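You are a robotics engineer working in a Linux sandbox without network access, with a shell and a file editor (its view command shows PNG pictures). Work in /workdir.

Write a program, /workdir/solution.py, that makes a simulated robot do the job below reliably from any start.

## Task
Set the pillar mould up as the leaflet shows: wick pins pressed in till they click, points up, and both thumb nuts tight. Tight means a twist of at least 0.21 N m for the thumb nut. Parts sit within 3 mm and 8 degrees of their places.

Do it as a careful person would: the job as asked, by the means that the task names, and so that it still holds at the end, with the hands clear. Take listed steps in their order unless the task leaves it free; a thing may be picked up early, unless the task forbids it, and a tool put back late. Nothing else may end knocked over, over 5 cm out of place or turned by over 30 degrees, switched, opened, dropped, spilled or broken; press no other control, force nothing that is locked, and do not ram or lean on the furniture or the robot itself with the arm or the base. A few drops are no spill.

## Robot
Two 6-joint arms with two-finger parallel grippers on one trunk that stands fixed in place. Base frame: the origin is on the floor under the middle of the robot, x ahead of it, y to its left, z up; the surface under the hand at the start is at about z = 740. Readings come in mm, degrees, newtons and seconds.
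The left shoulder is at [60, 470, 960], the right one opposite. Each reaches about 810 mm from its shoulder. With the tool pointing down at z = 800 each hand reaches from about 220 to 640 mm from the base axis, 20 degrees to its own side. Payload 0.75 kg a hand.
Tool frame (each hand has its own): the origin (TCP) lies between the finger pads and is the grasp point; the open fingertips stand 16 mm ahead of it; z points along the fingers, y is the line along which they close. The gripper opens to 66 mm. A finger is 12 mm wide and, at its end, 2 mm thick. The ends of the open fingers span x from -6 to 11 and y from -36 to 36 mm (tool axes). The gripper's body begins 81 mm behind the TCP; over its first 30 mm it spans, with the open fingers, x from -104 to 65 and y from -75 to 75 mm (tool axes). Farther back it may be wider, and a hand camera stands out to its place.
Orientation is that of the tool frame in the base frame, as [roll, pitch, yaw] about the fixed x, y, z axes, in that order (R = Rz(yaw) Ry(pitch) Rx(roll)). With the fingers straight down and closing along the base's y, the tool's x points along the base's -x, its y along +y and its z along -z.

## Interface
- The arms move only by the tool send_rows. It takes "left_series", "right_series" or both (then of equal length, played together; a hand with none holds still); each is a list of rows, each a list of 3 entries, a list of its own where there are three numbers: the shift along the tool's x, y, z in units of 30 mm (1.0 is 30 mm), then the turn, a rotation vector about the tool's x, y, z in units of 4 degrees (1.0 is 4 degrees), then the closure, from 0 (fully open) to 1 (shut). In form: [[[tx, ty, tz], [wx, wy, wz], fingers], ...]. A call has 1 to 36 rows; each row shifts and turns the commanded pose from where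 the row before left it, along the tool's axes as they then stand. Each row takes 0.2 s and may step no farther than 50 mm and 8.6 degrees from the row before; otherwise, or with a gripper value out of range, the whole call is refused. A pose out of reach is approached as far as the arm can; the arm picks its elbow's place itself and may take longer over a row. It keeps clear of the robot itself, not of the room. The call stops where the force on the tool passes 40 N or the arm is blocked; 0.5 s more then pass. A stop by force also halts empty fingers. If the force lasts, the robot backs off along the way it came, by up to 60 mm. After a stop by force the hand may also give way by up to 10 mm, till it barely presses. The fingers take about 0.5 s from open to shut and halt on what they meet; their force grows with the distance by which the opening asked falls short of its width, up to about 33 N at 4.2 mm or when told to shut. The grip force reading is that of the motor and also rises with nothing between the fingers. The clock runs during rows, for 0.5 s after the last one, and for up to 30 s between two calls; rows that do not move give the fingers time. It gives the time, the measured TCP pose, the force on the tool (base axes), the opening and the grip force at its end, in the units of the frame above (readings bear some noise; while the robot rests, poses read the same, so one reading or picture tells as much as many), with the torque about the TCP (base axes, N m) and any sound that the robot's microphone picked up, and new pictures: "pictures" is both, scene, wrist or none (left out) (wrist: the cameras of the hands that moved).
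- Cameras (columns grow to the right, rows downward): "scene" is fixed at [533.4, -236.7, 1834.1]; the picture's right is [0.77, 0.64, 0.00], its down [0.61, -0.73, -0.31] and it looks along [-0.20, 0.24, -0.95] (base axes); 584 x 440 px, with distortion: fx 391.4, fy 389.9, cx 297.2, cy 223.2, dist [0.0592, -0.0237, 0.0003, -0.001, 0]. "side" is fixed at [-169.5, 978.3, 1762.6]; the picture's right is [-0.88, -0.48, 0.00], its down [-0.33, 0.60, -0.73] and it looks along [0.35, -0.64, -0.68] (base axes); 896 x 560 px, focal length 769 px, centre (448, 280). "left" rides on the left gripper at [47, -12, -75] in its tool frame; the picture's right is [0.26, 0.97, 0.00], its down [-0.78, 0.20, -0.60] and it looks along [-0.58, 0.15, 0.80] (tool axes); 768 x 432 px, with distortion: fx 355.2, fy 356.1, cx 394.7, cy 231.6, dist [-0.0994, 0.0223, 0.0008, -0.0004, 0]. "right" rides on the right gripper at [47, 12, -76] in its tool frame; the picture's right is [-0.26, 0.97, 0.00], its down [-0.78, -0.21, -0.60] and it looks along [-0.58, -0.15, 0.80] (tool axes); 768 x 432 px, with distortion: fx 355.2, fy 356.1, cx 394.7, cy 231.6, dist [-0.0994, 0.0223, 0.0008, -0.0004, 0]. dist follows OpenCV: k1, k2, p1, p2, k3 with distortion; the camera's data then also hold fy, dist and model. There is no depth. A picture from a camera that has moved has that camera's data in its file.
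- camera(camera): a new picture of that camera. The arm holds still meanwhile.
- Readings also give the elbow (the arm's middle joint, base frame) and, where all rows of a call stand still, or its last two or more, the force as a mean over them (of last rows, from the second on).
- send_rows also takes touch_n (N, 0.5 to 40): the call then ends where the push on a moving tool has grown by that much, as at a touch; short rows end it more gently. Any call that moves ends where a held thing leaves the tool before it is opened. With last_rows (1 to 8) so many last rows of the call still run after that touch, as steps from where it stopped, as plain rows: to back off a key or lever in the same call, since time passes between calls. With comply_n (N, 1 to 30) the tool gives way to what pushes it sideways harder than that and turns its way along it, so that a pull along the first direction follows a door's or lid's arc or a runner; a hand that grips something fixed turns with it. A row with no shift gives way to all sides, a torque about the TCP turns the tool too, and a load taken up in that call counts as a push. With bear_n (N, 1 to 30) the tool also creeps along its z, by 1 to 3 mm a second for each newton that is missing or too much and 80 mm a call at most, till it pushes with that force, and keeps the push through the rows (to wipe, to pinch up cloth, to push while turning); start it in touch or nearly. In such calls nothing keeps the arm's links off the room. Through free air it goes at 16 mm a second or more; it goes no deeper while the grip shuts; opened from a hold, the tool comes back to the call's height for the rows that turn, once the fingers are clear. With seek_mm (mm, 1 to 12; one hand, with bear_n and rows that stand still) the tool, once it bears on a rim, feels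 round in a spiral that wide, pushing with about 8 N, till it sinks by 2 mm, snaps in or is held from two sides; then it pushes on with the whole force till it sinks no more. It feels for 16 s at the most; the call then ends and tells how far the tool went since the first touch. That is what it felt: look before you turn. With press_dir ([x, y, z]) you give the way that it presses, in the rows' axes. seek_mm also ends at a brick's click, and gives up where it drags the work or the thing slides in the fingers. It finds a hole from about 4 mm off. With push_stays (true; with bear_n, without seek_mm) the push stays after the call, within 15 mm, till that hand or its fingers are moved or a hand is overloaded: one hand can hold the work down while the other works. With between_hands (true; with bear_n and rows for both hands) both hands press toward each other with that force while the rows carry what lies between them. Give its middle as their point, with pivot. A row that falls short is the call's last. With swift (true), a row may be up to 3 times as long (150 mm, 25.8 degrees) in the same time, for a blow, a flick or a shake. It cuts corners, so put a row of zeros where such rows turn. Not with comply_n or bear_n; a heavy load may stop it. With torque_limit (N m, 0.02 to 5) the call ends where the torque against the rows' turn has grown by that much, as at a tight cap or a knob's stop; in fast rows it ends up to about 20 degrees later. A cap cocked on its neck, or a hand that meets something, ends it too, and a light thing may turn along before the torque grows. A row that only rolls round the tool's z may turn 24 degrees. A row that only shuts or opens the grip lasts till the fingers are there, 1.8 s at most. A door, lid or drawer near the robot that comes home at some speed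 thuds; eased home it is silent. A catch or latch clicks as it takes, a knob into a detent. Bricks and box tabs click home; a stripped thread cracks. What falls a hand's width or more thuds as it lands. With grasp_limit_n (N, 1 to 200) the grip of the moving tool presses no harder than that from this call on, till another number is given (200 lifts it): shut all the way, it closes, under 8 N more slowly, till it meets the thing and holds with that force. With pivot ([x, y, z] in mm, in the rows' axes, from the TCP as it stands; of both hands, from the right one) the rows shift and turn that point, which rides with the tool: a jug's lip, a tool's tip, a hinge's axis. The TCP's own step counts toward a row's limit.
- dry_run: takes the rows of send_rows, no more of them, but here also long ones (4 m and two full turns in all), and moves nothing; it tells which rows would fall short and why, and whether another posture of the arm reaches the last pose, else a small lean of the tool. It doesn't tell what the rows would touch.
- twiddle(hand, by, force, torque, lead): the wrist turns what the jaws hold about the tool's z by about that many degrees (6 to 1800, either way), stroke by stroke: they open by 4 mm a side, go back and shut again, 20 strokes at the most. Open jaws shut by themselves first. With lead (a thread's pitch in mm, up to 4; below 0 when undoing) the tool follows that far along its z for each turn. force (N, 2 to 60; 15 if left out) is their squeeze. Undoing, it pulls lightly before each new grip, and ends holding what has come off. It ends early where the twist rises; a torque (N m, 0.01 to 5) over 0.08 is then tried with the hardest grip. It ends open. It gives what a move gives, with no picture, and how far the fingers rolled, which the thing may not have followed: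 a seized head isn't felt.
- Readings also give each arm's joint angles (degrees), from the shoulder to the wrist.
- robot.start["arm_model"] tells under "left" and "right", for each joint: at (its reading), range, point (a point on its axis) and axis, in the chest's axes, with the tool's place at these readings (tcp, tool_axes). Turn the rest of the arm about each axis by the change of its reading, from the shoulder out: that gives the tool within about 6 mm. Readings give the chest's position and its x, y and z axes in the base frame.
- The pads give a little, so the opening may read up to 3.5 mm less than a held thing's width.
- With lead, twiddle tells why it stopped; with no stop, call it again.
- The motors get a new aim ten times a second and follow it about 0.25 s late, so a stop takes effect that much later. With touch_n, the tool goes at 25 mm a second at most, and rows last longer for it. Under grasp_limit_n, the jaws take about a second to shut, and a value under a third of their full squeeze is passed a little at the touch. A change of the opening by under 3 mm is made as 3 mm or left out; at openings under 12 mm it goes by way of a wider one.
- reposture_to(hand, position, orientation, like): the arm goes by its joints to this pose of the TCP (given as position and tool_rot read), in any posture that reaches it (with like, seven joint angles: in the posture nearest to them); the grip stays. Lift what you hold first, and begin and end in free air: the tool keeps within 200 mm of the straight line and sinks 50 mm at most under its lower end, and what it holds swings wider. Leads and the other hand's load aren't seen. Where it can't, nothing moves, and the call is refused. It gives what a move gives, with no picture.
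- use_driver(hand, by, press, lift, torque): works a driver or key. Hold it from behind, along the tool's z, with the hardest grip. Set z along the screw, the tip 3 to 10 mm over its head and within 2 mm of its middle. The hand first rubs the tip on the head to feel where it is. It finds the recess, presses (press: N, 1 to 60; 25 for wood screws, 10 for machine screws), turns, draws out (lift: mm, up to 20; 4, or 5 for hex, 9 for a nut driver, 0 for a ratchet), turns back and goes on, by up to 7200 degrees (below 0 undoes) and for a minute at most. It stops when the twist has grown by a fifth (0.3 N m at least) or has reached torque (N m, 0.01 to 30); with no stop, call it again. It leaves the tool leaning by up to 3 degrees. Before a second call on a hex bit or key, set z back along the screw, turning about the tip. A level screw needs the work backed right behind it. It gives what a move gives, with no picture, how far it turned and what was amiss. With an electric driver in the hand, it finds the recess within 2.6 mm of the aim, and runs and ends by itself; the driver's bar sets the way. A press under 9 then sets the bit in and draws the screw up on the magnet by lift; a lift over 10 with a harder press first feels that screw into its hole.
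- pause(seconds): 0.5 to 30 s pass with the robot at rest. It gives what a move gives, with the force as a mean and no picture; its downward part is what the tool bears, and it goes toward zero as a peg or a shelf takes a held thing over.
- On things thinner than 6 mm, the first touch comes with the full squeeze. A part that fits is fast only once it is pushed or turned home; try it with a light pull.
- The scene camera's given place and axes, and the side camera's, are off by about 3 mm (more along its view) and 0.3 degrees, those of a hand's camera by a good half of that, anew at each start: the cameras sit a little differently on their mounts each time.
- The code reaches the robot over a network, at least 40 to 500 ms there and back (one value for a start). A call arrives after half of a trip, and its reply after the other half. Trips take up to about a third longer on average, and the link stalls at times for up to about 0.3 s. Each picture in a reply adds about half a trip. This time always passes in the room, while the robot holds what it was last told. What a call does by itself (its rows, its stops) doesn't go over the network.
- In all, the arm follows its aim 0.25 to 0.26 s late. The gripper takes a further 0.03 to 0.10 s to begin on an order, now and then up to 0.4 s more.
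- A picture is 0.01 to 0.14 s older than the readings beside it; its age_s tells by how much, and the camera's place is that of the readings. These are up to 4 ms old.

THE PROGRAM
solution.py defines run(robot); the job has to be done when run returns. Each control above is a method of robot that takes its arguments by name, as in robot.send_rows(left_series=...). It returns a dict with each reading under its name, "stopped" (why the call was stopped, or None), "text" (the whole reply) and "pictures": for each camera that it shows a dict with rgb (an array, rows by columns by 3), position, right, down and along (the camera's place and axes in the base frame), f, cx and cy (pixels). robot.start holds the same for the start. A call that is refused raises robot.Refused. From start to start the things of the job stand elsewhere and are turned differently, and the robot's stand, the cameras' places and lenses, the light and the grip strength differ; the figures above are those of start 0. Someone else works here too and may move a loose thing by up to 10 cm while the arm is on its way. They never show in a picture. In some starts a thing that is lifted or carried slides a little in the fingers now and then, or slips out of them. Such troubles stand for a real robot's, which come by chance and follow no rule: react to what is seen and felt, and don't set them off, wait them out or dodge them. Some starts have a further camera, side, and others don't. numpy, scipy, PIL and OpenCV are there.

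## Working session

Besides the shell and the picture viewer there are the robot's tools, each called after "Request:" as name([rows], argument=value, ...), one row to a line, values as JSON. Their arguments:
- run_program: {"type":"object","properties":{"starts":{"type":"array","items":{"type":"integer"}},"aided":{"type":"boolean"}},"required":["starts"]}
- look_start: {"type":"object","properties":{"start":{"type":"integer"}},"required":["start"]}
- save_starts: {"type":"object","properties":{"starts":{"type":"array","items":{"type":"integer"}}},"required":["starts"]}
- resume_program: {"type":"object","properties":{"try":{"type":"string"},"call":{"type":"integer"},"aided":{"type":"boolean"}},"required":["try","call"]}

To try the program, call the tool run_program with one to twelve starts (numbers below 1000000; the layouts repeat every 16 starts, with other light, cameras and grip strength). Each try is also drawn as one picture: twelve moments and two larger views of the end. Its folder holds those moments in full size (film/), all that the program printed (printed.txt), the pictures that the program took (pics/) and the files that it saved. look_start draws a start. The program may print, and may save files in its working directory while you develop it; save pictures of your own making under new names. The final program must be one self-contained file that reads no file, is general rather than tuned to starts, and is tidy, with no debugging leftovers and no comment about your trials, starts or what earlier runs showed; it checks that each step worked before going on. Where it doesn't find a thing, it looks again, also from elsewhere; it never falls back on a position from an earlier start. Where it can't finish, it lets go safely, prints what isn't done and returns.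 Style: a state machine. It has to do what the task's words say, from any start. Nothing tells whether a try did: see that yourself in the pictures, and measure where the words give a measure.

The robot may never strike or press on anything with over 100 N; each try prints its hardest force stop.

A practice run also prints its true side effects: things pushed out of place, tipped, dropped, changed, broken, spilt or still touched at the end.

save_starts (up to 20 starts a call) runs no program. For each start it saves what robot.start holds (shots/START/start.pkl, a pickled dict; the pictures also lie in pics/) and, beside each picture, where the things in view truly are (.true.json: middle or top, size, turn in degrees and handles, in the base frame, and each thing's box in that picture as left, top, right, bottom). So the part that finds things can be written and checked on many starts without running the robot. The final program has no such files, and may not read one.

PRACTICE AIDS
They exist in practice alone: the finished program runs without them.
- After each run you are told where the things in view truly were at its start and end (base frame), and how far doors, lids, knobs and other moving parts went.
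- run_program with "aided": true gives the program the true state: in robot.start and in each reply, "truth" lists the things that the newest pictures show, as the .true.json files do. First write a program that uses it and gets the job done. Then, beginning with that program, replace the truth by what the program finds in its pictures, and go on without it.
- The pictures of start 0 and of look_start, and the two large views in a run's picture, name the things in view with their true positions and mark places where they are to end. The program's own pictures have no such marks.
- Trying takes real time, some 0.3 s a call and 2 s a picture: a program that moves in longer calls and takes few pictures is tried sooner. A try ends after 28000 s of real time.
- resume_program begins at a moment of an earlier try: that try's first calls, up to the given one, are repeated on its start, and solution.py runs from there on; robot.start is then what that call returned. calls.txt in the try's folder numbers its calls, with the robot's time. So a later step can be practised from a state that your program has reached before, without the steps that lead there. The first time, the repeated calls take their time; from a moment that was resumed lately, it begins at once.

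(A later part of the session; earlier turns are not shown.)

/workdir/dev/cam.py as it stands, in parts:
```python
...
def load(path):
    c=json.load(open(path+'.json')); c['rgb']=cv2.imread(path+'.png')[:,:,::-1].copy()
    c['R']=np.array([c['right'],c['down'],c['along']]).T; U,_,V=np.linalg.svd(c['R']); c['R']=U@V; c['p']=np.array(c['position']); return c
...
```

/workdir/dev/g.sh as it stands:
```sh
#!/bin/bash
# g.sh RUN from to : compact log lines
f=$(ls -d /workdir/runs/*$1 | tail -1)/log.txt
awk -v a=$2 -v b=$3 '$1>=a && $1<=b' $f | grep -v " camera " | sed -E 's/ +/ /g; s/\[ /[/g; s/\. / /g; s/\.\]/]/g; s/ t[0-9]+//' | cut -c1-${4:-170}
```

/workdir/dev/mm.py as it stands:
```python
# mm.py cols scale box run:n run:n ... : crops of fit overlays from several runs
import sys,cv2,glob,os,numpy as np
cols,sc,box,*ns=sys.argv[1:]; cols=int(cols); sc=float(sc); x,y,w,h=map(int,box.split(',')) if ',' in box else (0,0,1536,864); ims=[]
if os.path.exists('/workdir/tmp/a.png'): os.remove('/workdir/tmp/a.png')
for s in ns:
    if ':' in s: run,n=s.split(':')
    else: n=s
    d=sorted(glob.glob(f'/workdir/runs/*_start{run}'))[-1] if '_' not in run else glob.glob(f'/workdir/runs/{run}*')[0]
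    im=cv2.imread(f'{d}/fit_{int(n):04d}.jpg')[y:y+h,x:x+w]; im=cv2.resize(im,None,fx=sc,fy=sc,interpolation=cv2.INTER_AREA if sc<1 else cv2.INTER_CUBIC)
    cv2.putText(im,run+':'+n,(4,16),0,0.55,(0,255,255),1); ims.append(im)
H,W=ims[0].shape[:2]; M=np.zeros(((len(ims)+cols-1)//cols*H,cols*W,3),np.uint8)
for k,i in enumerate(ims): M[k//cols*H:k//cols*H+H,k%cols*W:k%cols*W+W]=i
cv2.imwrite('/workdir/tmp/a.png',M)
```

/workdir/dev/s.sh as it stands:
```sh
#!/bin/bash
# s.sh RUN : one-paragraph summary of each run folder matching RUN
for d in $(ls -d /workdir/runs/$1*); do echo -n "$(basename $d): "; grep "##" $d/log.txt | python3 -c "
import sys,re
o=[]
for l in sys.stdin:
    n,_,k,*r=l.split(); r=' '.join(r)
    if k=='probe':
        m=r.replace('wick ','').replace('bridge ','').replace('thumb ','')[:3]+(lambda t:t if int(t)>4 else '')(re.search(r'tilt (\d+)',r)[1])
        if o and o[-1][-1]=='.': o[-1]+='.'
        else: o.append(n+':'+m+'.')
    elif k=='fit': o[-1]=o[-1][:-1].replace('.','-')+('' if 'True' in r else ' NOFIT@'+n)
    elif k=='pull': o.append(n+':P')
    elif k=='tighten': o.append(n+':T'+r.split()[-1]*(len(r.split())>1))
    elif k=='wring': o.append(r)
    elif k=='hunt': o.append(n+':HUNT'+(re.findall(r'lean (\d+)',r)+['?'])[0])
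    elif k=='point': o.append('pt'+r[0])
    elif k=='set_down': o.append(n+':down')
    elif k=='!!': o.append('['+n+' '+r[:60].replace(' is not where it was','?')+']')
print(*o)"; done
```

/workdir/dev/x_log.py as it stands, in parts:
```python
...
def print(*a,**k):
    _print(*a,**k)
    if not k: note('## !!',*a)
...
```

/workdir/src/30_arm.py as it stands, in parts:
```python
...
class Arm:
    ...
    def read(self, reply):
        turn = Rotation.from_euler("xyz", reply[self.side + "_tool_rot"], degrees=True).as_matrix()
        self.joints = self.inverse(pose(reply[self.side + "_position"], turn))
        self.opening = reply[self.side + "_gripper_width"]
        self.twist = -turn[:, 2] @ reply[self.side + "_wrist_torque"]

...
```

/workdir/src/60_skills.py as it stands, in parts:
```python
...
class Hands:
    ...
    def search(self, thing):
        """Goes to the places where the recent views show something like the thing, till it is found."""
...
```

```bash
cd /workdir; bash dev/s.sh 040 | cut -c1-900
```

```text
040_start161: 85:down 111:P 133:P 163:pin 196:pin10 225:pin11 [249 fit: the square tube slipped out] 268:HUNT0 290:squ 317:rou 349:down 372:P 397:P [408 fit: the hexagonal tube slipped out] 426:HUNT0 452:hex 477:P 504:bar 528:was 552:was 586:nut [603 fit: the thumb nut slipped out] 625:HUNT179 659:down 699:down 733:nut [738 Not done: tightening, tightening]
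040_start162: 80:P 108:pin- 150:pin 179:pin [197 fit: the square tube slipped out] 220:HUNT? 236:HUNT? 249:HUNT? 262:HUNT? 278:HUNT? 294:HUNT? [294 search: the square tube was not found] 314:HUNT? 330:HUNT? 343:HUNT? 356:HUNT? 372:HUNT? 388:HUNT? [388 search: the square tube was not found] 404:HUNT? 420:HUNT? 433:HUNT? 446:HUNT? 462:HUNT? 478:HUNT? [478 search: the square tube was not found] [478 Not done: square tube, round tube, hexagonal tube, bridge ba]
040_start163: 84:P 105:P 128:pin 161:pin- 200:pin- 245:squ 271:rou 296:hex 322:P 343:P 368:P 397:bar- 446:was 473:was28 497:nut-- [547 fit: the thumb nut slipped out] 566:HUNT180 600:down 643:down [663 pick: the right arm was stopped] 715:nut31----- [795 Not done: tightening, tightening]
040_start165: 84:down 110:P 133:P 157:P 178:P 203:pin 236:pin 272:pin [291 fit: the round tube slipped out] 310:HUNT1 329:rou 354:hex 388:down 410:squ 434:P 461:P 487:bar15 [514 pull: the base? pulled to] 555:was 591:was35 619:nut 645:nut35-- [669 Not done: tightening, tightening]
040_start169: 83:pin 110:pin 141:pin [160 fit: the square tube slipped out] 179:HUNT? 193:HUNT? 209:HUNT? 222:HUNT? 238:HUNT92 [246 pick: the square tube?] 278:HUNT? 292:HUNT? 308:HUNT? 321:HUNT? 337:HUNT? 351:HUNT? [351 search: the square tube was not found] 377:HUNT? 391:HUNT? 407:HUNT? 420:HUNT? 436:HUNT? 450:HUNT? [450 search: the square tube was not found] 472:HUNT? 486:HUNT? 502:HUNT? 515:HUNT? 531:HUNT? 545:HUNT? [545 search: the square tube was not found] [548 Not done: square tube, round tube, hexagonal tube, bridge ba]
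040_start170: 79:P 105:P 138:pin 173:pin 203:pin 234:squ 263:rou 296:down 324:P 347:hex 377:P 409:bar 440:was 470:was [487 fit: the thumb nut slipped out] 509:HUNT29 540:nut [556 fit: the thumb nut slipped out] 578:HUNT2 610:nut6-- [641 Not done: tightening, tightening]
040_start171: 80:P 105:pin 139:pin 166:pin9 193:squ 219:rou 247:hex [272 pull: the right arm was stopped] 301:P [318 fit: the bridge bar slipped out] 344:HUNT7 [348 pick: the bridge bar?] [358 pick: the bridge bar?] [368 pick: the bridge bar?] [378 pick: the bridge bar?] [388 pick: the bridge bar?] [398 pick: the bridge bar?] [408 pick: the bridge bar?] [418 pick: the bridge bar?] [428 pick: the bridge bar?] [431 Not done: bridge bar, washer, washer, thumb nut, thumb nut, ]
040_start172: 91:down 117:down 144:P 171:P 192:P 215:P 235:pin 264:pin 294:pin 325:squ 350:rou 375:hex 403:P 424:P 444:P 464:P [480 fit: the bridge bar slipped out] 502:HUNT27 [506 pick: the bridge bar?] 538:HUNT29 [542 pick: the bridge bar?] 574:HUNT29 [578 pick: the bridge bar?] 606:HUNT29 [610 pick: the bridge bar?] 642:HUNT29 [646 pick: the bridge bar?] 678:HUNT29 [682 pick: the bridge bar?] 710:HUNT28 [714 pick: the bridge bar?] 746:HUNT29 [750 pick: the bridge bar?] 782:HUNT29 [786 pick: the bridge bar?] 814:HUNT29 [818 pick: the bridge bar?] [821 Not done: bridge bar, washer, washer, thumb nut, thumb nut, ]
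040_start173: 80:P 100:P 126:pin 163:pin 190:pin 219:rou 246:hex [265 fit: the square tube slipped out] 284:HUNT90 315:down 336:squ 367:P 391:P 418:P 437:bar 463:was 495:was 525:nut 559:nut [564 Not done: tightening, tightening]
040_start174: 76:P 104:P 129:pin 161:pin 193:pin 222:hex 251:squ5 [262 pick: the round tube?] [274 pick: the round tube?] 314:down 333:rou 367:P [384 fit: the bridge bar slipped out] 406:HUNT2 441:bar 467:was 499:was [516 fit: the thumb nut slipped out] 538:HUNT179 577:down 620:down 645:nut [662 fit: the thumb nut slipped out] 684:HUNT179 [689 pick: the thumb nut?] [699 pick: the thumb nut?] [709 pick: the thumb nut?] [719 pick: the thumb nut?] 760:down 797:down 820:nut- [850 Not done: tightening, tightening]
040_start175: 75:P 103:pin 137:pin 168:pin 196:squ [205 pick: the hexagonal tube?] 245:hex 285:down 309:rou 342:P [353 fit: the bridge bar slipped out] 374:HUNT4 414:bar 438:was- 483:was [500 fit: the thumb nut slipped out] 521:HUNT? 536:HUNT2 575:down 599:nut 631:nut [636 Not done: tightening, tightening]
040_start176: 83:pin-- 138:pin 170:pin 200:squ 233:rou 263:hex 292:P 316:P 345:bar 376:was 405:was20 437:nut- [469 fit: the thumb nut slipped out] 488:HUNT0 518:nut22--- NOFIT@566 580:down [594 pick: the right arm was stopped] [619 pick: the right arm was stopped] [645 pick: the right arm was stopped] [664 pick: the right arm was stopped] [684 pick: the right arm was stopped] [704 pick: the right arm was stopped] [724 pick: the right arm was stopped] [747 pick: the right arm was stopped] 781:nut22-- [809 Not done: tightening, tightening]
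```

```bash
cd /workdir; bash dev/g.sh 040_start176 486 640 200
```

```text
486 travel<travel<hunt r [346.6 -344.2 980 ] F [-3 -3 -0] T -0.06 w 66.0 0 
487 travel<travel<hunt r [354.7 -295.9 969.6] F [-10 -8 -2] T -0.14 w 66.0 0 
488 ## hunt thumb nut [316 -289 758] lean 0 [([314.0, -291.0, 760.0], -152.0, 0)]
488 ## search [[215.0, -511.0], [758.0, 546.0]] [('leafl', 659, 74, -90), ('base', 276, -5, -100), ('parts', 382, -254, -112), ('pin b', 506, 335, 87), ('thumb', 316, -289, 2)]
488 ## choose PICK right thumb nut tilt 20 -122.0
489 grip<pick<pick r [356.3 -294 970.6] F [-4 -4 -0] T -0.02 w 66.0 0 
490 travel<travel<pick r [314.7 -285.2 871.6] F [2 1 6] T 0.16 w 66.0 0 
491 travel<travel<pick r [310.9 -290.5 802.7] F [2 -1 5] T 0.07 w 66.0 0 
492 fit thumb nut 0.97 114 d [-1.5 -1.9 3.5 -0.3 -0.1 -0.2]
493 glide<pick<pick r [310.6 -289 789.2] F [1 -1 7] T 0.22 w 51.0 0 
494 fit thumb nut 0.91 117 d [-0.1 -0.2 0.2 -0 -0.2 -0.9]
495 glide<touch_down<pick r [318.4 -284.2 777.9] F [-8 -5 7] T 0.23 w 51.0 0 
496 swing<touch_down<pick r [316.7 -284.9 772.8] F [-5 -0 6] T -0.02 w 51.0 0 
497 swing<touch_down<pick r [314.6 -285.9 769.3] F [-6 -2 4] T -0.19 w 51.0 0 
498 swing<touch_down<pick r [314.9 -285.7 768.9] F [-7 -6 12] T 0.19 w 51.2 0 
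499 swing<touch_down<pick r [314.9 -286.2 768.5] F [-9 -8 16] T -0.05 w 51.0 0 
500 press<touch_down<pick r [315.5 -285.4 768.9] F [0 2 2] T 0.05 w 51.0 0 
501 grip<pick<pick r [315.1 -286.1 768.5] F [-5 -1 4] T -0.17 w 28.3 21 
502 glide<pick<pick r [316.4 -286.9 791.8] F [-1 2 -10] T -0.21 w 28.3 22 
503 travel<travel<hover r [344.5 57.2 919 ] F [-10 -22 -4] T 0.03 w 28.3 22 
504 travel<travel<hover r [302.3 114.4 911.7] F [-10 -26 -5] T 0.04 w 28.3 21 
505 fit base 0.89 72 d [0.2 1 -0.1 0.3 -0.2 0.1]
505 fit base 0.84 27 d [-0.2 0 0 -0 -0 -0 ]
505 hold thumb nut 0.88 120 slid [1.2 -0.1 -0.6] [-0.1 -0.2 0 ]
506 glide<probe<fit r [297.7 116.1 895.4] F [11 30 0] T -0.06 w 28.3 22 
507 nudge<line_up<probe r [298.4 117.6 895.2] F [10 25 0] T -0.06 w 28.3 22 
508 nudge<line_up<probe r [297.8 116.8 897 ] F [-3 -7 -8] T 0.01 w 28.3 22 
509 nudge<line_up<probe r [298.3 117.6 897.6] F [7 15 0] T -0.06 w 28.3 22 
510 nudge<line_up<probe r [296.3 117.9 895.9] F [11 26 1] T -0.02 w 28.3 22 
511 nudge<line_up<probe r [297.5 118.2 896.6] F [8 19 -2] T 0.01 w 28.3 22 
512 nudge<line_up<probe r [298 117.9 896.7] F [7 17 -1] T 0.02 w 28.3 21 
513 nudge<line_up<probe r [298 117.8 896.9] F [8 21 0] T 0.0 w 28.3 22 
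514 nudge<line_up<probe r [297.9 117.8 897 ] F [7 19 -1] T 0.02 w 28.3 22 
515 swing<probe<fit r [298.7 117.5 897.8] F [-9 -24 -3] T 0.05 w 28.3 21 
516 nudge<line_up<probe r [297.7 117.5 897.4] F [-1 -0 0] T 0.01 w 28.3 21 
517 swing<probe<fit r [297.4 116.5 892.3] F [3 6 6] T 0.0 w 28.3 21 
518 swing<probe<fit r [297.1 116.4 890 ] F [-5 -14 1] T 0.0 w 28.3 21 
518 ## probe thumb nut tilt 22 [0.66 -0.13 -0.46]
519 glide<fit<fit r [296.4 116.2 907.3] F [-0 -1 -8] T 0.04 w 28.3 21 
520 travel<travel<hover r [296.2 116.9 911.1] F [-9 -22 -5] T 0.04 w 28.3 21 
521 fit base 0.92 65 d [-0 1.6 -0.9 0.2 -0.2 0.5]
521 fit base 0.74 20 d [-0.2 -0 0 0 -0 0 ]
521 hold thumb nut 0.91 125 slid [0.1 0 -0.2] [-0.1 0.2 0 ]
522 glide<probe<fit r [299.1 119.2 904.8] F [0 5 5] T -0.03 w 28.3 21 
523 swing<probe<fit r [298.8 118.1 894.9] F [-5 -12 1] T 0.02 w 28.3 21 
524 swing<probe<fit r [299.2 117.4 889.7] F [-5 -12 0] T 0.05 w 28.3 21 
525 swing<probe<fit r [298.7 116.9 885.9] F [-0 1 3] T -0.06 w 28.3 21 
525 ## probe thumb nut tilt 21 [0.11 1.03 -3.38]
526 glide<fit<fit r [298.2 117 908.6] F [-1 -2 -9] T 0.01 w 28.3 21 
527 travel<travel<hover r [297.8 117.3 912.7] F [14 31 1] T 0.0 w 28.3 21 
528 fit base 0.87 62 d [0.1 0.1 -0.7 0.2 -0.3 -0.1]
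528 fit base 0.81 55 d [0.8 0.5 1.1 0.1 -0.1 0.4]
528 fit base 0.80 55 d [1.2 -1.1 0.4 -0 -0.1 -0.1]
528 fit base 0.82 28 d [-0.2 0 0 0 -0 -0 ]
528 hold thumb nut 0.91 126 slid [0 0 -0] [-0.1 -0 0 ]
529 glide<probe<fit r [297.6 118.7 899.1] F [4 9 5] T -0.01 w 28.3 21 
530 nudge<line_up<probe r [297.1 119.6 899.3] F [-3 -9 -0] T -0.03 w 28.3 21 
531 nudge<line_up<probe r [297.5 120.4 899.5] F [1 4 0] T -0.04 w 28.3 21 
532 nudge<line_up<probe r [298.4 120 900 ] F [-4 -12 -4] T -0.02 w 28.3 21 
533 nudge<line_up<probe r [298.5 120.1 902.2] F [-6 -17 -4] T -0.04 w 28.3 22 
534 nudge<line_up<probe r [298.5 120.2 902.4] F [-5 -15 -4] T -0.04 w 28.3 21 
535 nudge<line_up<probe r [298.4 120.3 902.4] F [1 2 -1] T -0.02 w 28.3 22 
536 nudge<line_up<probe r [298 120.5 902 ] F [4 15 4] T -0.03 w 28.3 21 
537 nudge<line_up<probe r [298.2 119.1 900.2] F [-1 -6 -2] T 0.03 w 28.3 21 
538 nudge<line_up<probe r [297.8 120.2 900.4] F [5 10 3] T -0.03 w 28.3 21 
539 nudge<line_up<probe r [299 120.1 900.5] F [-3 -6 -2] T 0.01 w 28.3 21 
540 swing<probe<fit r [299.3 120 898.6] F [-1 -3 3] T -0.03 w 28.3 21 
541 nudge<line_up<probe r [298.2 120.2 898.1] F [-3 -7 -2] T 0.03 w 28.3 22 
542 nudge<line_up<probe r [298.1 120.2 898.1] F [1 2 0] T 0.01 w 28.3 21 
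543 nudge<line_up<probe r [296.9 120.3 897.8] F [3 8 1] T 0.02 w 28.3 21 
544 nudge<line_up<probe r [297.8 119 897.6] F [-6 -16 -4] T 0.06 w 28.3 21 
545 swing<probe<fit r [297.6 118.2 890.3] F [-4 -11 2] T -0.01 w 28.3 21 
546 swing<probe<fit r [298.1 118 889.8] F [-5 -14 3] T -0.01 w 28.3 21 
546 ## probe thumb nut tilt 21 [-0.69 0.36 0.35]
547 glide<fit<fit r [297.8 118.3 913.1] F [-0 -2 -9] T 0.05 w 28.3 21 
548 travel<travel<hover r [297.3 118.2 915 ] F [-11 -27 -4] T 0.0 w 28.3 21 
549 fit base 0.85 57 d [-0.6 0.5 -0.5 0.1 -0.3 -0 ]
549 fit base 0.83 54 d [0.7 1.4 1.1 0.1 -0.1 0.6]
549 fit base 0.78 52 d [0.3 0.4 0.1 -0 -0.1 0.4]
549 fit base 0.81 25 d [-0.2 0 0 0 -0 0 ]
549 hold thumb nut 0.94 130 slid [-0 0 0] [-0.1 -0 0 ]
550 glide<probe<fit r [297.1 119 899.7] F [9 23 -0] T -0.02 w 28.3 21 
551 swing<probe<fit r [296.5 117.7 891.6] F [-10 -27 -4] T 0.06 w 28.3 21 
552 nudge<line_up<probe r [296 118.2 891.9] F [-8 -22 -5] T 0.0 w 28.3 21 
553 nudge<line_up<probe r [296.8 119.8 895.5] F [-9 -24 -4] T 0.05 w 28.3 21 
554 nudge<line_up<probe r [296.8 119 894.5] F [6 13 3] T -0.04 w 28.3 22 
555 nudge<line_up<probe r [296.6 117.8 892.5] F [3 7 1] T 0.03 w 28.3 21 
556 nudge<line_up<probe r [296.6 117.7 892.3] F [2 7 1] T 0.08 w 28.3 22 
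557 nudge<line_up<probe r [296.7 117.6 892.2] F [-0 -1 -0] T 0.08 w 28.3 21 
558 nudge<line_up<probe r [296.6 117.6 892.2] F [-1 -4 -3] T 0.08 w 28.3 21 
559 nudge<line_up<probe r [296.8 117.2 892.6] F [-7 -21 -4] T 0.1 w 28.3 21 
560 nudge<line_up<probe r [296.6 119.3 892.7] F [5 16 3] T -0.04 w 28.3 22 
561 nudge<line_up<probe r [296.5 118 890.2] F [6 20 3] T -0.03 w 28.3 21 
562 swing<probe<fit r [297.3 116.3 888.6] F [-5 -19 -3] T 0.01 w 28.3 21 
563 swing<probe<fit r [297.2 115.7 887.7] F [-8 -20 -2] T -0.03 w 28.3 21 
563 ## probe thumb nut tilt 21 [1.84 0.36 -2.03]
564 glide<fit<fit r [295.8 113.6 913.2] F [-2 -1 -8] T 0.01 w 28.3 22 
565 travel<travel<hover r [299.2 118.1 915.1] F [-9 -26 -2] T -0.08 w 28.3 21 
566 fit base 0.88 61 d [-0.2 -0.1 -0.1 0.3 -0.2 -0.4]
566 fit base 0.90 28 d [-0.3 -0 0 0 -0 0 ]
566 hold thumb nut 0.96 135 slid [-0.4 0 0.1] [-0 -5.3 0 ]
566 ## fit False
567 travel<travel<set_down r [308.1 -409.8 854.2] F [3 -2 7] T 0.18 w 28.3 21 
568 travel<travel<set_down r [295 -414.2 789.5] F [4 -0 6] T 0.2 w 28.3 21 
569 hold thumb nut 0.97 138 slid [0 -0 0.2] [-0.1 -0.3 0 ]
570 glide<touch_down<set_down r [308.1 -412.9 769.7] F [-7 -1 6] T 0.13 w 28.3 22 
571 swing<touch_down<set_down r [303.5 -412.6 763.1] F [-6 -1 5] T 0.04 w 28.3 21 
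572 swing<touch_down<set_down r [300.7 -412.6 758.7] F [-9 1 3] T -0.12 w 28.3 21 
573 swing<touch_down<set_down r [300 -412.7 757.8] F [-7 -3 10] T -0.06 w 28.3 22 
574 swing<touch_down<set_down r [300.1 -412.7 757.7] F [-8 -0 18] T -0.05 w 28.3 22 
575 swing<touch_down<set_down r [300.3 -412.9 757.6] F [-9 -10 35] T 0.26 w 28.3 21 
576 press<touch_down<set_down r [300.2 -412.9 757.6] F [-4 -4 15] T 0.15 w 28.3 21 
577 press<let_go<set_down r [300.8 -412.3 758 ] F [3 -1 -3] T 0.08 w 28.3 22 
578 grip<let_go<set_down r [300.5 -412.7 758 ] F [2 1 -4] T 0.07 w 38.5 0 
579 glide<let_go<set_down r [303.1 -415.5 794.9] F [-2 2 -11] T -0.14 w 38.5 0 
580 fit thumb nut 0.92 108 d [-0.8 -1.1 2.3 0 -0 0.1]
580 ## set_down
580 ## choose PICK right thumb nut tilt 20 -122.0
581 grip<pick<pick r [303 -416.7 794.9] F [-3 -1 -2] T -0.09 w 66.0 0 
582 travel<travel<pick r [295 -420.1 791.4] F [-9 2 3] T -0.02 w 66.0 0 
583 fit thumb nut 0.90 104 d [-0.7 -1.4 2.3 0 -0 0.8]
584 glide<pick<pick r [300.2 -418.4 780.7] F [4 1 7] T 0.14 w 51.0 0 
585 fit thumb nut 0.91 114 d [-0.8 -2.1 2.5 0 -0 0.6]
586 glide<touch_down<pick r [313.6 -418.4 767.6] F [-6 -0 6] T 0.19 w 51.2 0 
587 nudge<line_up<touch_down r [313.3 -417.9 767.5] F [-1 0 -2] T -0.21 w 51.0 0 
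588 nudge<line_up<touch_down r [311.7 -417.8 767.4] F [-2 -0 1] T -0.04 w 51.0 0 
589 swing<touch_down<pick r [307 -417.1 761.4] F [-3 0 7] T 0.04 w 51.0 0 
590 swing<touch_down<pick r [304.3 -416.6 758 ] F [-6 -0 8] T -0.08 w 51.0 0 
591 swing<touch_down<pick r [304.5 -416.6 758 ] F [-5 -5 20] T 0.3 w 51.2 0 
592 swing<touch_down<pick r [304.5 -416.7 757.9] F [-10 -5 27] T 0.08 w 51.0 0 
593 press<touch_down<pick r [304.8 -416.7 757.9] F [-4 -5 16] T 0.06 w 51.7 2 
594 grip<pick<pick r [302.1 -416.1 757.9] F [3 0 -1] T -0.1 w 32.8 0 stopped in row 1 (right hand): the force on the tool passed its limit at 40 N (the readings are from after the stop); the commanded
594 ## !! pick: the right arm was stopped
595 press<back_off<recover r [301.3 -416.2 757.9] F [2 3 1] T -0.03 w 28.3 21 
596 grip<back_off<recover r [302.4 -417.1 757.9] F [2 1 1] T -0.09 w 39.8 0 
597 glide<back_off<recover r [301.5 -423.3 817 ] F [-2 1 -11] T -0.15 w 40.3 0 
598 travel<travel<inspect r [294.7 -405.5 930.3] F [-1 -0 -8] T -0.1 w 40.3 0 
599 travel<travel<inspect r [280.7 -388.5 974.8] F [-0 -2 -8] T -0.02 w 40.3 0 
600 fit thumb nut 1.00 45 d [1.3 -0.1 -0.6 -0 -0 -0.3]
600 ## search [[215.0, -511.0], [758.0, 546.0]] [('leafl', 659, 74, -90), ('base', 272, -4, -99), ('parts', 382, -254, -112), ('pin b', 506, 335, 87), ('thumb', 307, -420, -2)]
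600 ## choose PICK right thumb nut tilt 20 -122.0
601 grip<pick<pick r [281.2 -388.5 975.5] F [2 0 -8] T -0.02 w 66.0 0 
602 travel<travel<pick r [308.2 -419.6 848.9] F [1 -0 6] T 0.17 w 66.0 0 
603 travel<travel<pick r [300.5 -422.6 793.4] F [3 -1 7] T 0.17 w 66.0 0 
604 fit thumb nut 0.93 106 d [-0.6 -1.4 2.5 0 -0 0.9]
605 glide<pick<pick r [303.1 -420 778.7] F [-6 -2 6] T 0.19 w 51.0 0 
606 nudge<settle<pick r [300.7 -419.5 778.7] F [-6 -1 1] T -0.14 w 51.0 0 
607 fit thumb nut 0.94 118 d [-0.8 -1.9 2.3 0 -0 1.2]
608 glide<touch_down<pick r [314 -418.1 766.9] F [-9 1 7] T 0.18 w 51.2 0 
609 nudge<line_up<touch_down r [314.2 -419.8 766.4] F [-2 1 0] T -0.07 w 51.0 0 
610 nudge<line_up<touch_down r [315.2 -419.4 766.5] F [3 -2 2] T 0.16 w 51.0 0 
611 nudge<line_up<touch_down r [313.6 -419.6 765.9] F [1 -0 -3] T -0.16 w 51.0 0 
612 nudge<line_up<touch_down r [313.4 -419.5 765.9] F [3 -0 -1] T -0.02 w 51.0 0 
613 nudge<line_up<touch_down r [313 -419.2 766 ] F [5 -1 -3] T -0.07 w 51.0 0 
614 swing<touch_down<pick r [307.8 -418.6 759.9] F [-2 2 4] T 0.02 w 51.0 0 
615 swing<touch_down<pick r [306.5 -418.1 758.3] F [-4 0 6] T -0.12 w 50.7 0 
616 swing<touch_down<pick r [306.8 -418.2 758.2] F [-2 -4 21] T 0.17 w 51.2 1 
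617 swing<touch_down<pick r [306.6 -418.2 758.2] F [-9 -6 32] T 0.17 w 51.0 0 
618 press<touch_down<pick r [306.7 -418.2 758.2] F [-2 -5 16] T 0.15 w 51.2 0 
619 grip<pick<pick r [301.7 -417.1 757.8] F [2 1 0] T -0.14 w 33.3 0 stopped in row 1 (right hand): the force on the tool passed its limit at 52 N (the readings are from after the stop); the commanded
619 ## !! pick: the right arm was stopped
620 press<back_off<recover r [301 -416.7 758.2] F [8 0 -10] T -0.01 w 28.6 21 
621 grip<back_off<recover r [300.9 -416.3 758.2] F [2 2 1] T 0.12 w 40.6 0 
622 glide<back_off<recover r [299.9 -418.8 821.3] F [-2 -1 -12] T -0.13 w 40.6 0 
623 travel<travel<inspect r [292.8 -404.6 929.2] F [1 -0 -11] T -0.1 w 40.6 0 
624 travel<travel<inspect r [283.3 -389.9 975 ] F [0 -1 -9] T -0.01 w 40.6 0 
625 fit thumb nut 1.00 45 d [-1.1 0.5 -0.7 -0 -0 -0 ]
625 ## search [[215.0, -511.0], [758.0, 546.0]] [('leafl', 659, 74, -90), ('base', 272, -4, -99), ('parts', 382, -254, -112), ('pin b', 506, 335, 87), ('thumb', 306, -421, -6)]
625 ## choose PICK right thumb nut tilt 20 -122.0
626 grip<pick<pick r [283.3 -389.3 976 ] F [2 2 -7] T -0.04 w 66.0 0 
627 travel<travel<pick r [308 -419.4 848.4] F [2 0 7] T 0.2 w 66.0 0 
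628 travel<travel<pick r [301.5 -421.2 794.8] F [4 -2 6] T 0.18 w 66.0 0 
629 fit thumb nut 0.93 106 d [-0.8 -1.4 2.3 0 -0 -0.2]
630 glide<pick<pick r [298.6 -420.5 779.1] F [3 -3 7] T 0.21 w 51.0 0 
631 nudge<settle<pick r [298.7 -418.9 778.6] F [-3 1 5] T -0.01 w 51.0 0 
632 nudge<settle<pick r [300.9 -418.2 779.7] F [-8 1 0] T -0.19 w 51.0 0 
633 fit thumb nut 0.93 118 d [-0.6 -1.5 2.4 0 -0.1 1.1]
634 glide<touch_down<pick r [313.4 -418.3 766.5] F [-8 1 7] T 0.19 w 51.0 0 
635 nudge<line_up<touch_down r [313.5 -418.7 766.1] F [-0 1 1] T 0.04 w 51.0 0 
636 nudge<line_up<touch_down r [312.2 -419.5 765.4] F [-3 0 1] T -0.12 w 51.0 0 
637 nudge<line_up<touch_down r [310.4 -419.9 765.1] F [-2 -1 -2] T -0.15 w 51.0 0 
638 nudge<line_up<touch_down r [311.8 -418.3 765 ] F [-4 1 6] T -0.05 w 51.0 0 
639 nudge<line_up<touch_down r [311.4 -418.4 765 ] F [-2 -0 1] T -0.06 w 51.0 0 
640 swing<touch_down<pick r [307.8 -418.4 760.7] F [-4 2 5] T -0.15 w 51.0 0 
```

```bash
cd /workdir; for d in runs/03[3-9]* runs/040*; do grep -E "## (probe (thumb|washer)|sink|fit )" $d/log.txt 2>/dev/null | python3 -c "
import sys,re
o=[];on=False
for l in sys.stdin:
    if 'probe' in l:
        v=re.findall(r'-?\d+\.?\d*',l.split('[')[1]); on=True
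        o.append('%s:%s%s(%s,%s,%s)'%(l.split()[0],'N' if 'nut' in l else 'W',re.search(r'tilt (\d+)',l)[1],*['%.1f'%float(x) for x in v]))
    elif on and 'sink' in l and 'False' in l: o.append('sinkF')
    elif on and '## fit' in l:
        if len(o)>1: print('$d'[5:],*o,l.split()[-1])
        o=[];on=False
"; done
```

```text
034_start65 532:W1(0.6,0.1,-3.0) 540:W0(-0.9,0.2,-7.5) True
034_start67 421:W30(-1.0,0.5,0.1) 438:W31(-0.8,0.1,0.2) 451:W29(0.9,-0.8,-5.4) True
034_start68 450:W0(-1.3,0.1,-3.9) 469:W1(3.3,-0.2,-0.7) 486:W0(0.6,-0.2,-6.1) True
034_start70 468:W1(0.6,0.4,-4.0) 477:W0(-0.8,0.4,-8.9) True
034_start70 510:W1(0.4,0.3,-2.9) 520:W1(-0.2,0.7,-7.7) True
034_start70 546:N1(0.0,0.6,-3.5) 558:N0(-1.9,0.0,1.6) 569:N1(0.5,0.5,-5.5) True
034_start71 465:W1(0.6,0.1,-2.7) 473:W1(0.3,0.1,-7.0) True
034_start71 500:W0(1.1,-0.1,-0.5) 515:W0(-0.6,0.1,-8.5) True
034_start73 392:W34(-2.6,0.4,1.0) 401:W34(1.8,-0.0,-9.9) True
034_start73 484:N36(-2.7,-0.2,1.7) 497:N35(1.0,0.1,-6.3) True
034_start77 448:W0(0.9,-0.4,-2.8) 458:W1(-0.0,0.2,-7.0) True
034_start78 667:N0(1.0,-0.4,-0.0) 686:N0(0.9,-0.2,-3.7) 706:N1(0.3,-0.2,-6.0) True
035_start99 498:W38(-1.6,0.6,1.7) 506:W38(0.5,0.8,0.8) 515:W37(2.9,-0.9,0.8) 523:W36(1.9,-0.2,-3.6) True
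037_start112 663:N21(-1.2,0.1,-0.2) 681:N25(0.4,0.3,-1.8) 689:N24(0.9,-0.3,-4.9) True
037_start121 463:W31(0.6,-0.7,-1.6) 472:W31(-2.8,0.6,0.6) 480:W31(0.6,1.0,-4.6) True
037_start125 524:W30(0.1,0.2,-3.3) 533:W30(-2.4,0.2,-1.9) 547:W39(-0.6,-0.4,-2.9) 560:W39(-3.6,-0.2,-0.4) 571:W39(0.1,2.1,-0.2) 579:W39(0.7,-0.8,-0.5) 587:W39(-1.7,-1.9,-0.6) 603:W39(-0.0,0.5,-0.5) 630:W37(-2.5,0.3,-1.4) False
037_start126 486:W0(0.8,0.6,-2.6) 498:W14(-0.6,-0.4,-8.8) True
037_start137 428:W35(-0.6,0.2,2.4) 436:W35(2.0,-1.4,0.7) 455:W34(1.7,0.3,0.0) 469:W34(3.6,0.1,0.1) 480:W34(0.9,0.1,-4.8) True
037_start137 592:N35(-0.2,0.7,1.5) 608:N34(2.1,0.2,-4.2) True
039_start140 631:N1(0.6,-0.3,-2.9) 648:N0(0.3,-0.1,-6.0) True
039_start142 475:N1(-0.9,0.5,0.1) 489:N0(1.9,-0.6,-4.0) True
039_start143 555:N10(-0.6,0.6,0.2) 566:N10(0.5,-0.2,-4.6) True
039_start144 446:W20(0.4,0.5,-3.3) 462:W21(-3.9,1.1,-0.0) 475:W22(-0.5,-0.4,-6.3) True
039_start144 533:N20(-1.2,0.5,-1.6) 545:N25(0.1,0.5,-6.5) True
039_start145 580:N1(0.2,0.2,-3.6) 589:N1(-1.9,0.1,1.3) 603:N0(0.8,-0.8,-3.7) True
039_start146 430:W25(-2.1,-0.4,2.1) 453:W24(0.7,-0.7,-3.8) True
039_start146 503:N25(-0.8,0.9,1.2) 516:N24(0.5,0.3,-4.7) True
039_start148 542:W29(-1.1,0.1,0.2) 564:W29(0.2,-0.3,-3.0) 571:W30(-1.1,2.0,0.5) 581:W29(1.1,0.2,-0.3) 589:W29(0.9,-0.6,-4.2) True
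039_start148 667:N28(-2.5,0.6,0.6) 684:N30(-1.2,0.1,1.1) 700:N29(0.7,-0.2,-0.7) 718:N29(1.2,0.2,-4.1) True
039_start150 635:N1(1.5,0.0,1.0) 656:N1(-0.1,0.6,0.7) 669:N2(-0.1,-0.4,-5.5) True
039_start155 399:W0(0.0,-0.4,-2.4) 408:W1(-0.5,0.4,-7.5) True
039_start160 376:W20(-0.5,0.5,-1.6) 394:W20(-3.0,0.4,0.7) 402:W20(0.8,0.1,-0.6) 409:W19(0.1,-0.5,-4.9) True
039_start160 461:N20(-0.1,0.3,-2.0) 481:N20(-2.6,0.7,0.2) 501:N19(-0.5,0.3,-4.9) True
040_start163 497:N0(-1.6,0.1,-1.1) 518:N4(0.5,0.6,-0.5) 531:N5(0.5,-0.7,-7.5) True
040_start163 715:N31(-2.5,0.6,2.8) 733:N31(0.0,-0.2,3.1) 753:N31(1.2,0.2,0.8) 767:N31(2.8,-1.1,1.1) 774:N31(0.1,-0.4,-1.9) 790:N31(0.7,-0.7,-3.8) True
040_start165 645:N35(-0.5,-0.3,-0.8) 653:N36(-0.7,0.4,-0.1) 664:N35(0.8,0.2,-8.8) True
040_start170 610:N6(-0.1,0.0,-3.8) 619:N6(-1.6,0.0,-0.8) 636:N5(0.6,0.6,-5.2) True
040_start174 820:N2(-1.1,0.2,-0.7) 845:N1(-0.2,-0.2,-7.3) True
040_start175 438:W1(-0.1,0.1,-0.8) 453:W1(-0.4,0.4,-4.9) True
040_start176 437:N1(0.4,0.0,-3.6) 453:N1(-0.4,-0.1,-7.6) True
040_start176 518:N22(0.7,-0.1,-0.5) 525:N21(0.1,1.0,-3.4) 546:N21(-0.7,0.4,0.3) 563:N21(1.8,0.4,-2.0) False
040_start176 781:N22(0.9,0.4,-3.8) 792:N21(-0.5,0.2,0.1) 804:N22(0.8,-0.6,-5.5) True
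```

```bash
cd /workdir; cat > dev/pr.py <<'EOF'
import sys,re,glob,collections,numpy as np
rows=[]
for pat in sys.argv[1:]:
  for d in sorted(glob.glob('/workdir/runs/'+pat+'*')):
    try: L=open(d+'/log.txt').read().split('\n')
    except: continue
    o=[]
    for l in L:
        if '## probe' in l:
            v=[float(x) for x in re.findall(r'-?\d+\.?\d*(?:e-?\d+)?',l.split('[')[1])]
            o.append((l.split('probe ')[1].split(' tilt')[0].split()[-1],int(re.search(r'tilt (\d+)',l)[1]),v))
        elif '## fit' in l and o:
            rows.append((d,o,'True' in l)); o=[]
G=collections.defaultdict(list)
for d,o,ok in rows: G[o[0][0],min(o[0][1]//14,2)].append((len(o) if ok else 0,o))
for k in sorted(G):
    n=[a for a,_ in G[k]]; first=np.array([o[0][2] for a,o in G[k] if a==1 and len(o[0][2])==3]).reshape(-1,3)
    print(k,len(n),dict(sorted(collections.Counter(n).items())),'first-hit mean',first.mean(0).round(2),'sd',first.std(0).round(2))
EOF
python3 dev/pr.py 034 035 037 039 040
```

```text
('bar', 0) 40 {1: 32, 2: 5, 3: 2, 4: 1} first-hit mean [ 0.41 -0.41 -6.31] sd [0.48 0.39 1.08]
('bar', 1) 2 {1: 1, 2: 1} first-hit mean [-0.71  0.12 -4.54] sd [0. 0. 0.]
('nut', 0) 55 {1: 44, 2: 5, 3: 6} first-hit mean [ 0.37 -0.06 -6.27] sd [0.58 0.37 1.12]
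('nut', 1) 8 {0: 1, 1: 2, 2: 2, 3: 3} first-hit mean [ 0.11  0.12 -5.41] sd [0.22 0.18 0.02]
('nut', 2) 11 {1: 6, 2: 2, 3: 1, 4: 1, 6: 1} first-hit mean [ 0.54 -0.33 -5.66] sd [1.07 0.56 0.93]
('pin', 0) 165 {1: 150, 2: 8, 3: 3, 4: 4} first-hit mean [ 0.19 -0.19 -3.63] sd [0.98 0.58 0.99]
('pin', 2) 8 {0: 2, 1: 3, 2: 1, 3: 1, 4: 1} first-hit mean [-0.63 -2.44 -6.48] sd [0.46 0.86 1.09]
('tube', 0) 146 {1: 145, 2: 1} first-hit mean [ 1.2   0.13 -5.4 ] sd [1.04 0.56 1.49]
('tube', 1) 1 {1: 1} first-hit mean [ 1.26  0.64 -2.03] sd [0. 0. 0.]
('washer', 0) 61 {1: 51, 2: 9, 3: 1} first-hit mean [ 0.37  0.03 -6.15] sd [0.62 0.35 1.04]
('washer', 1) 7 {1: 4, 2: 1, 3: 1, 4: 1} first-hit mean [ 0.02 -0.08 -6.  ] sd [0.19 0.16 1.  ]
('washer', 2) 12 {0: 1, 1: 5, 2: 1, 3: 2, 4: 1, 5: 2} first-hit mean [ 0.8  -0.02 -7.1 ] sd [0.63 0.36 1.74]
```

```bash
cd /workdir; bash dev/g.sh 040_start171 340 358 200; bash dev/g.sh 040_start172 500 512 200; cd dev; python3 mm.py 2 0.5 all 040_start171:348 354 040_start172:506 512; ls ../runs/040_start171/fit_03[45]* ../runs/040_start172/fit_05[01]*
```

```text
340 travel<travel<hunt r [379.4 -321.2 932.2] F [12 4 0] T 0.15 w 66.0 0 
342 travel<travel<hunt r [402.7 -287.9 944.6] F [-12 -6 -3] T -0.09 w 66.0 0 
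343 travel<travel<hunt r [430.7 -239.1 975.4] F [-13 -9 -4] T -0.02 w 66.0 0 
344 ## hunt bridge bar [477 -259 768] lean 7 [([485.0, -252.0, 762.0], -79.0, 91)]
344 ## search [[270.0, -510.0], [780.0, 547.0]] [('leafl', 665, -172, -85), ('base', 378, -45, -67), ('parts', 404, -375, -78), ('pin b', 601, 240, 80), ('bridg', 477, -259, -80)]
344 ## choose PICK right bridge bar tilt 0 0.0
345 grip<pick<pick r [431.1 -238.4 975.9] F [-10 -8 -3] T -0.02 w 66.0 0 
346 travel<travel<pick r [480.3 -250.9 883.2] F [3 2 6] T 0.08 w 66.0 0 
347 travel<travel<pick r [476.5 -254.3 825.4] F [4 2 5] T 0.01 w 66.0 0 
348 fit bridge bar 0.46 114 d [-0.9 -0 -0.3 -0 0.1 0.2]
348 fit bridge bar 0.44 106 d [-0.5 0.1 -0.4 -0 -0.3 0.2]
348 fit bridge bar 0.46 113 d [-0.7 0.1 0.4 -0.2 -0.4 0.2]
348 ## !! pick: the bridge bar is not where it was
349 press<back_off<recover r [476.7 -255.2 824.7] F [1 -1 -2] T -0.03 w 66.0 0 
350 grip<back_off<recover r [476.7 -255.1 824.8] F [0 -0 -3] T -0.03 w 66.0 0 
351 glide<back_off<recover r [477.5 -255.4 883.6] F [-2 -2 -9] T -0.06 w 66.0 0 
352 travel<travel<inspect r [411.1 -269.3 955.6] F [14 6 3] T -0.01 w 66.0 0 
353 travel<travel<inspect r [355.3 -292.2 968.9] F [12 5 4] T 0.02 w 66.0 0 
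354 fit bridge bar 0.89 176 d [-3.8 -0.9 2.7 4.8 -0.2 -0.2]
354 ## search [[270.0, -510.0], [780.0, 547.0]] [('leafl', 665, -172, -85), ('base', 378, -45, -67), ('parts', 404, -375, -78), ('pin b', 601, 240, 80), ('bridg', 476, -254, -80)]
354 ## choose PICK right bridge bar tilt 0 0.0
355 grip<pick<pick r [355.1 -292.2 968.8] F [11 4 2] T 0.03 w 66.0 0 
356 travel<travel<pick r [476.3 -250.1 892.7] F [-13 -6 1] T 0.09 w 66.0 0 
357 travel<travel<pick r [474.8 -252.6 827.3] F [4 3 6] T 0.04 w 66.0 0 
358 fit bridge bar 0.43 103 d [-0.1 -0.3 -0.2 -0.2 0.4 0.4]
358 fit bridge bar 0.44 105 d [-0.5 -0.3 0.1 -0.2 0.1 0.4]
358 fit bridge bar 0.40 98 d [-0.8 -0.1 -0.1 -0 0.1 0.4]
358 ## !! pick: the bridge bar is not where it was
500 travel<travel<hunt r [469.3 -369.1 938.7] F [-14 -3 -3] T -0.15 w 66.0 0 
501 travel<travel<hunt r [507.5 -334.4 968.7] F [-16 -7 -6] T 0.04 w 66.0 0 
502 ## hunt bridge bar [527 -289 814] lean 27 [([531.0, -292.0, 804.0], -24.0, 100)]
502 ## search [[331.0, -550.0], [973.0, 548.0]] [('leafl', 863, -21, -86), ('base', 401, -196, 89), ('parts', 550, -410, -82), ('pin b', 507, 253, 127), ('bridg', 525, -289, -24)]
502 ## choose PICK right bridge bar tilt 0 0.0
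503 grip<pick<pick r [508.1 -333.7 968.9] F [-9 -4 -1] T 0.02 w 66.0 0 
504 travel<travel<pick r [528.3 -292.7 918.9] F [-26 -7 -4] T -0.03 w 66.0 0 
505 travel<travel<pick r [531.9 -288.8 869.4] F [6 2 4] T 0.06 w 66.0 0 
506 fit bridge bar 0.47 117 d [-0.4 0 -0.2 0.1 -0.1 0.1]
506 fit bridge bar 0.49 121 d [-1.1 -0.1 -0 0.1 -0.9 -0 ]
506 fit bridge bar 0.48 120 d [-0.6 0 -0.3 0.1 -0.2 0.1]
506 ## !! pick: the bridge bar is not where it was
507 press<back_off<recover r [531.5 -289.1 869.6] F [-16 -4 -3] T -0.06 w 66.0 0 
508 grip<back_off<recover r [531.7 -289.2 870 ] F [-14 -4 -2] T -0.06 w 66.0 0 
509 glide<back_off<recover r [529.4 -290.2 928 ] F [-5 -1 -8] T -0.06 w 66.0 0 
510 travel<travel<inspect r [463.5 -292.9 1001 ] F [18 5 4] T -0.03 w 66.0 0 
511 travel<travel<inspect r [401.5 -311.8 1013.4] F [12 6 4] T 0.01 w 66.0 0 
512 fit bridge bar 0.44 80 d [0.7 0.8 0.9 0.2 -0.7 -0.8]
512 fit bridge bar 0.41 74 d [-0.5 1.7 0.4 0.2 -0.3 -0.4]
512 fit bridge bar 0.44 81 d [0.9 1.5 1 0 -0.3 -0.4]
../runs/040_start171/fit_0348.jpg
../runs/040_start171/fit_0354.jpg
../runs/040_start171/fit_0358.jpg
../runs/040_start172/fit_0506.jpg
../runs/040_start172/fit_0512.jpg
../runs/040_start172/fit_0515.jpg
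```

View /workdir/tmp/a.png

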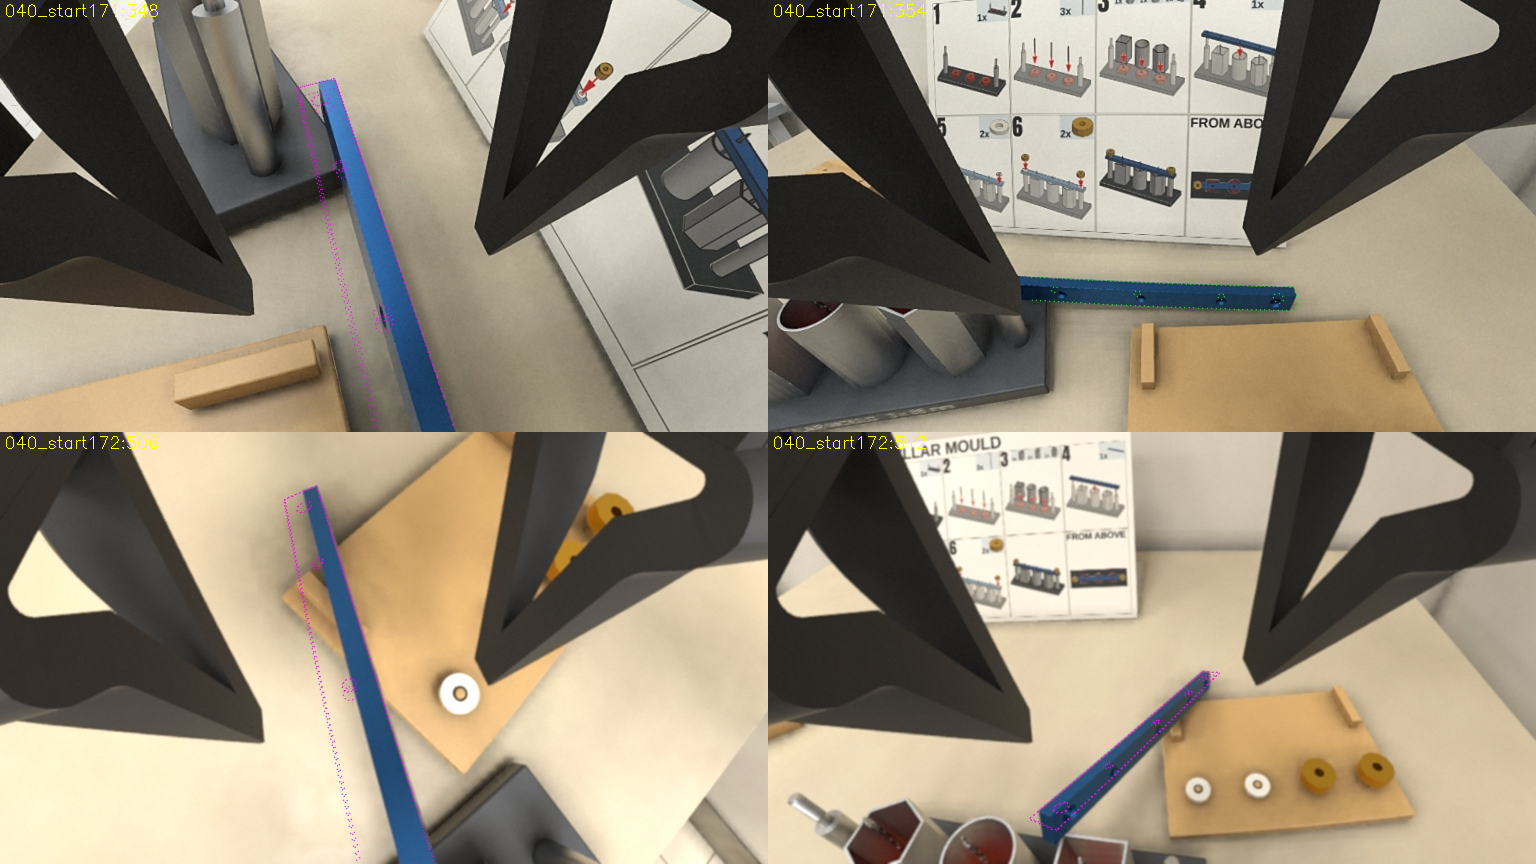

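```bash
cd /workdir/dev; cat sv.py; python3 - <<'EOF'
import pickle,cv2,numpy as np
d=pickle.load(open('../runs/040_start171/hunt_0344.pkl','rb'))
ims=[cv2.imdecode(v['rgb'],1)[::-1,::-1,::-1] for v in d['views']]
d=pickle.load(open('../runs/040_start169/hunt_0179.pkl','rb'))
ims=ims[:3]+[cv2.imdecode(v['rgb'],1)[::-1,::-1,::-1] for v in d['views']][:3]
cv2.imwrite('../tmp/a.png',np.hstack([np.vstack(ims[:3]),np.vstack(ims[3:])]))
print([t for t in d['truth'] if 'square' in t['name']])
EOF
```

```text
# sv.py pkl... : montage of views of a hunt
from lib import *
ims=[]
for f in sys.argv[1:]:
    f=sorted(glob.glob('../runs/%s/hunt_*.pkl'%f))[-1] if '.pkl' not in f else f
    d=load_drop(f)
    for v in d['views'][:3]:
        im=cv2.resize(v.rgb[::-1,::-1,::-1].astype(np.uint8),None,fx=0.8,fy=0.8); cv2.putText(im,f[8:],(4,16),0,0.5,(0,255,255)); ims.append(im)
montage(ims,3)
[{'name': 'square mould tube', 'centre': [477.0, 189.0, 779.0], 'size': [43.0, 43.0, 85.0], 'yaw': 79.0, 'tilt': 62, 'foot_top_z': [740.0, 818.0]}]
```

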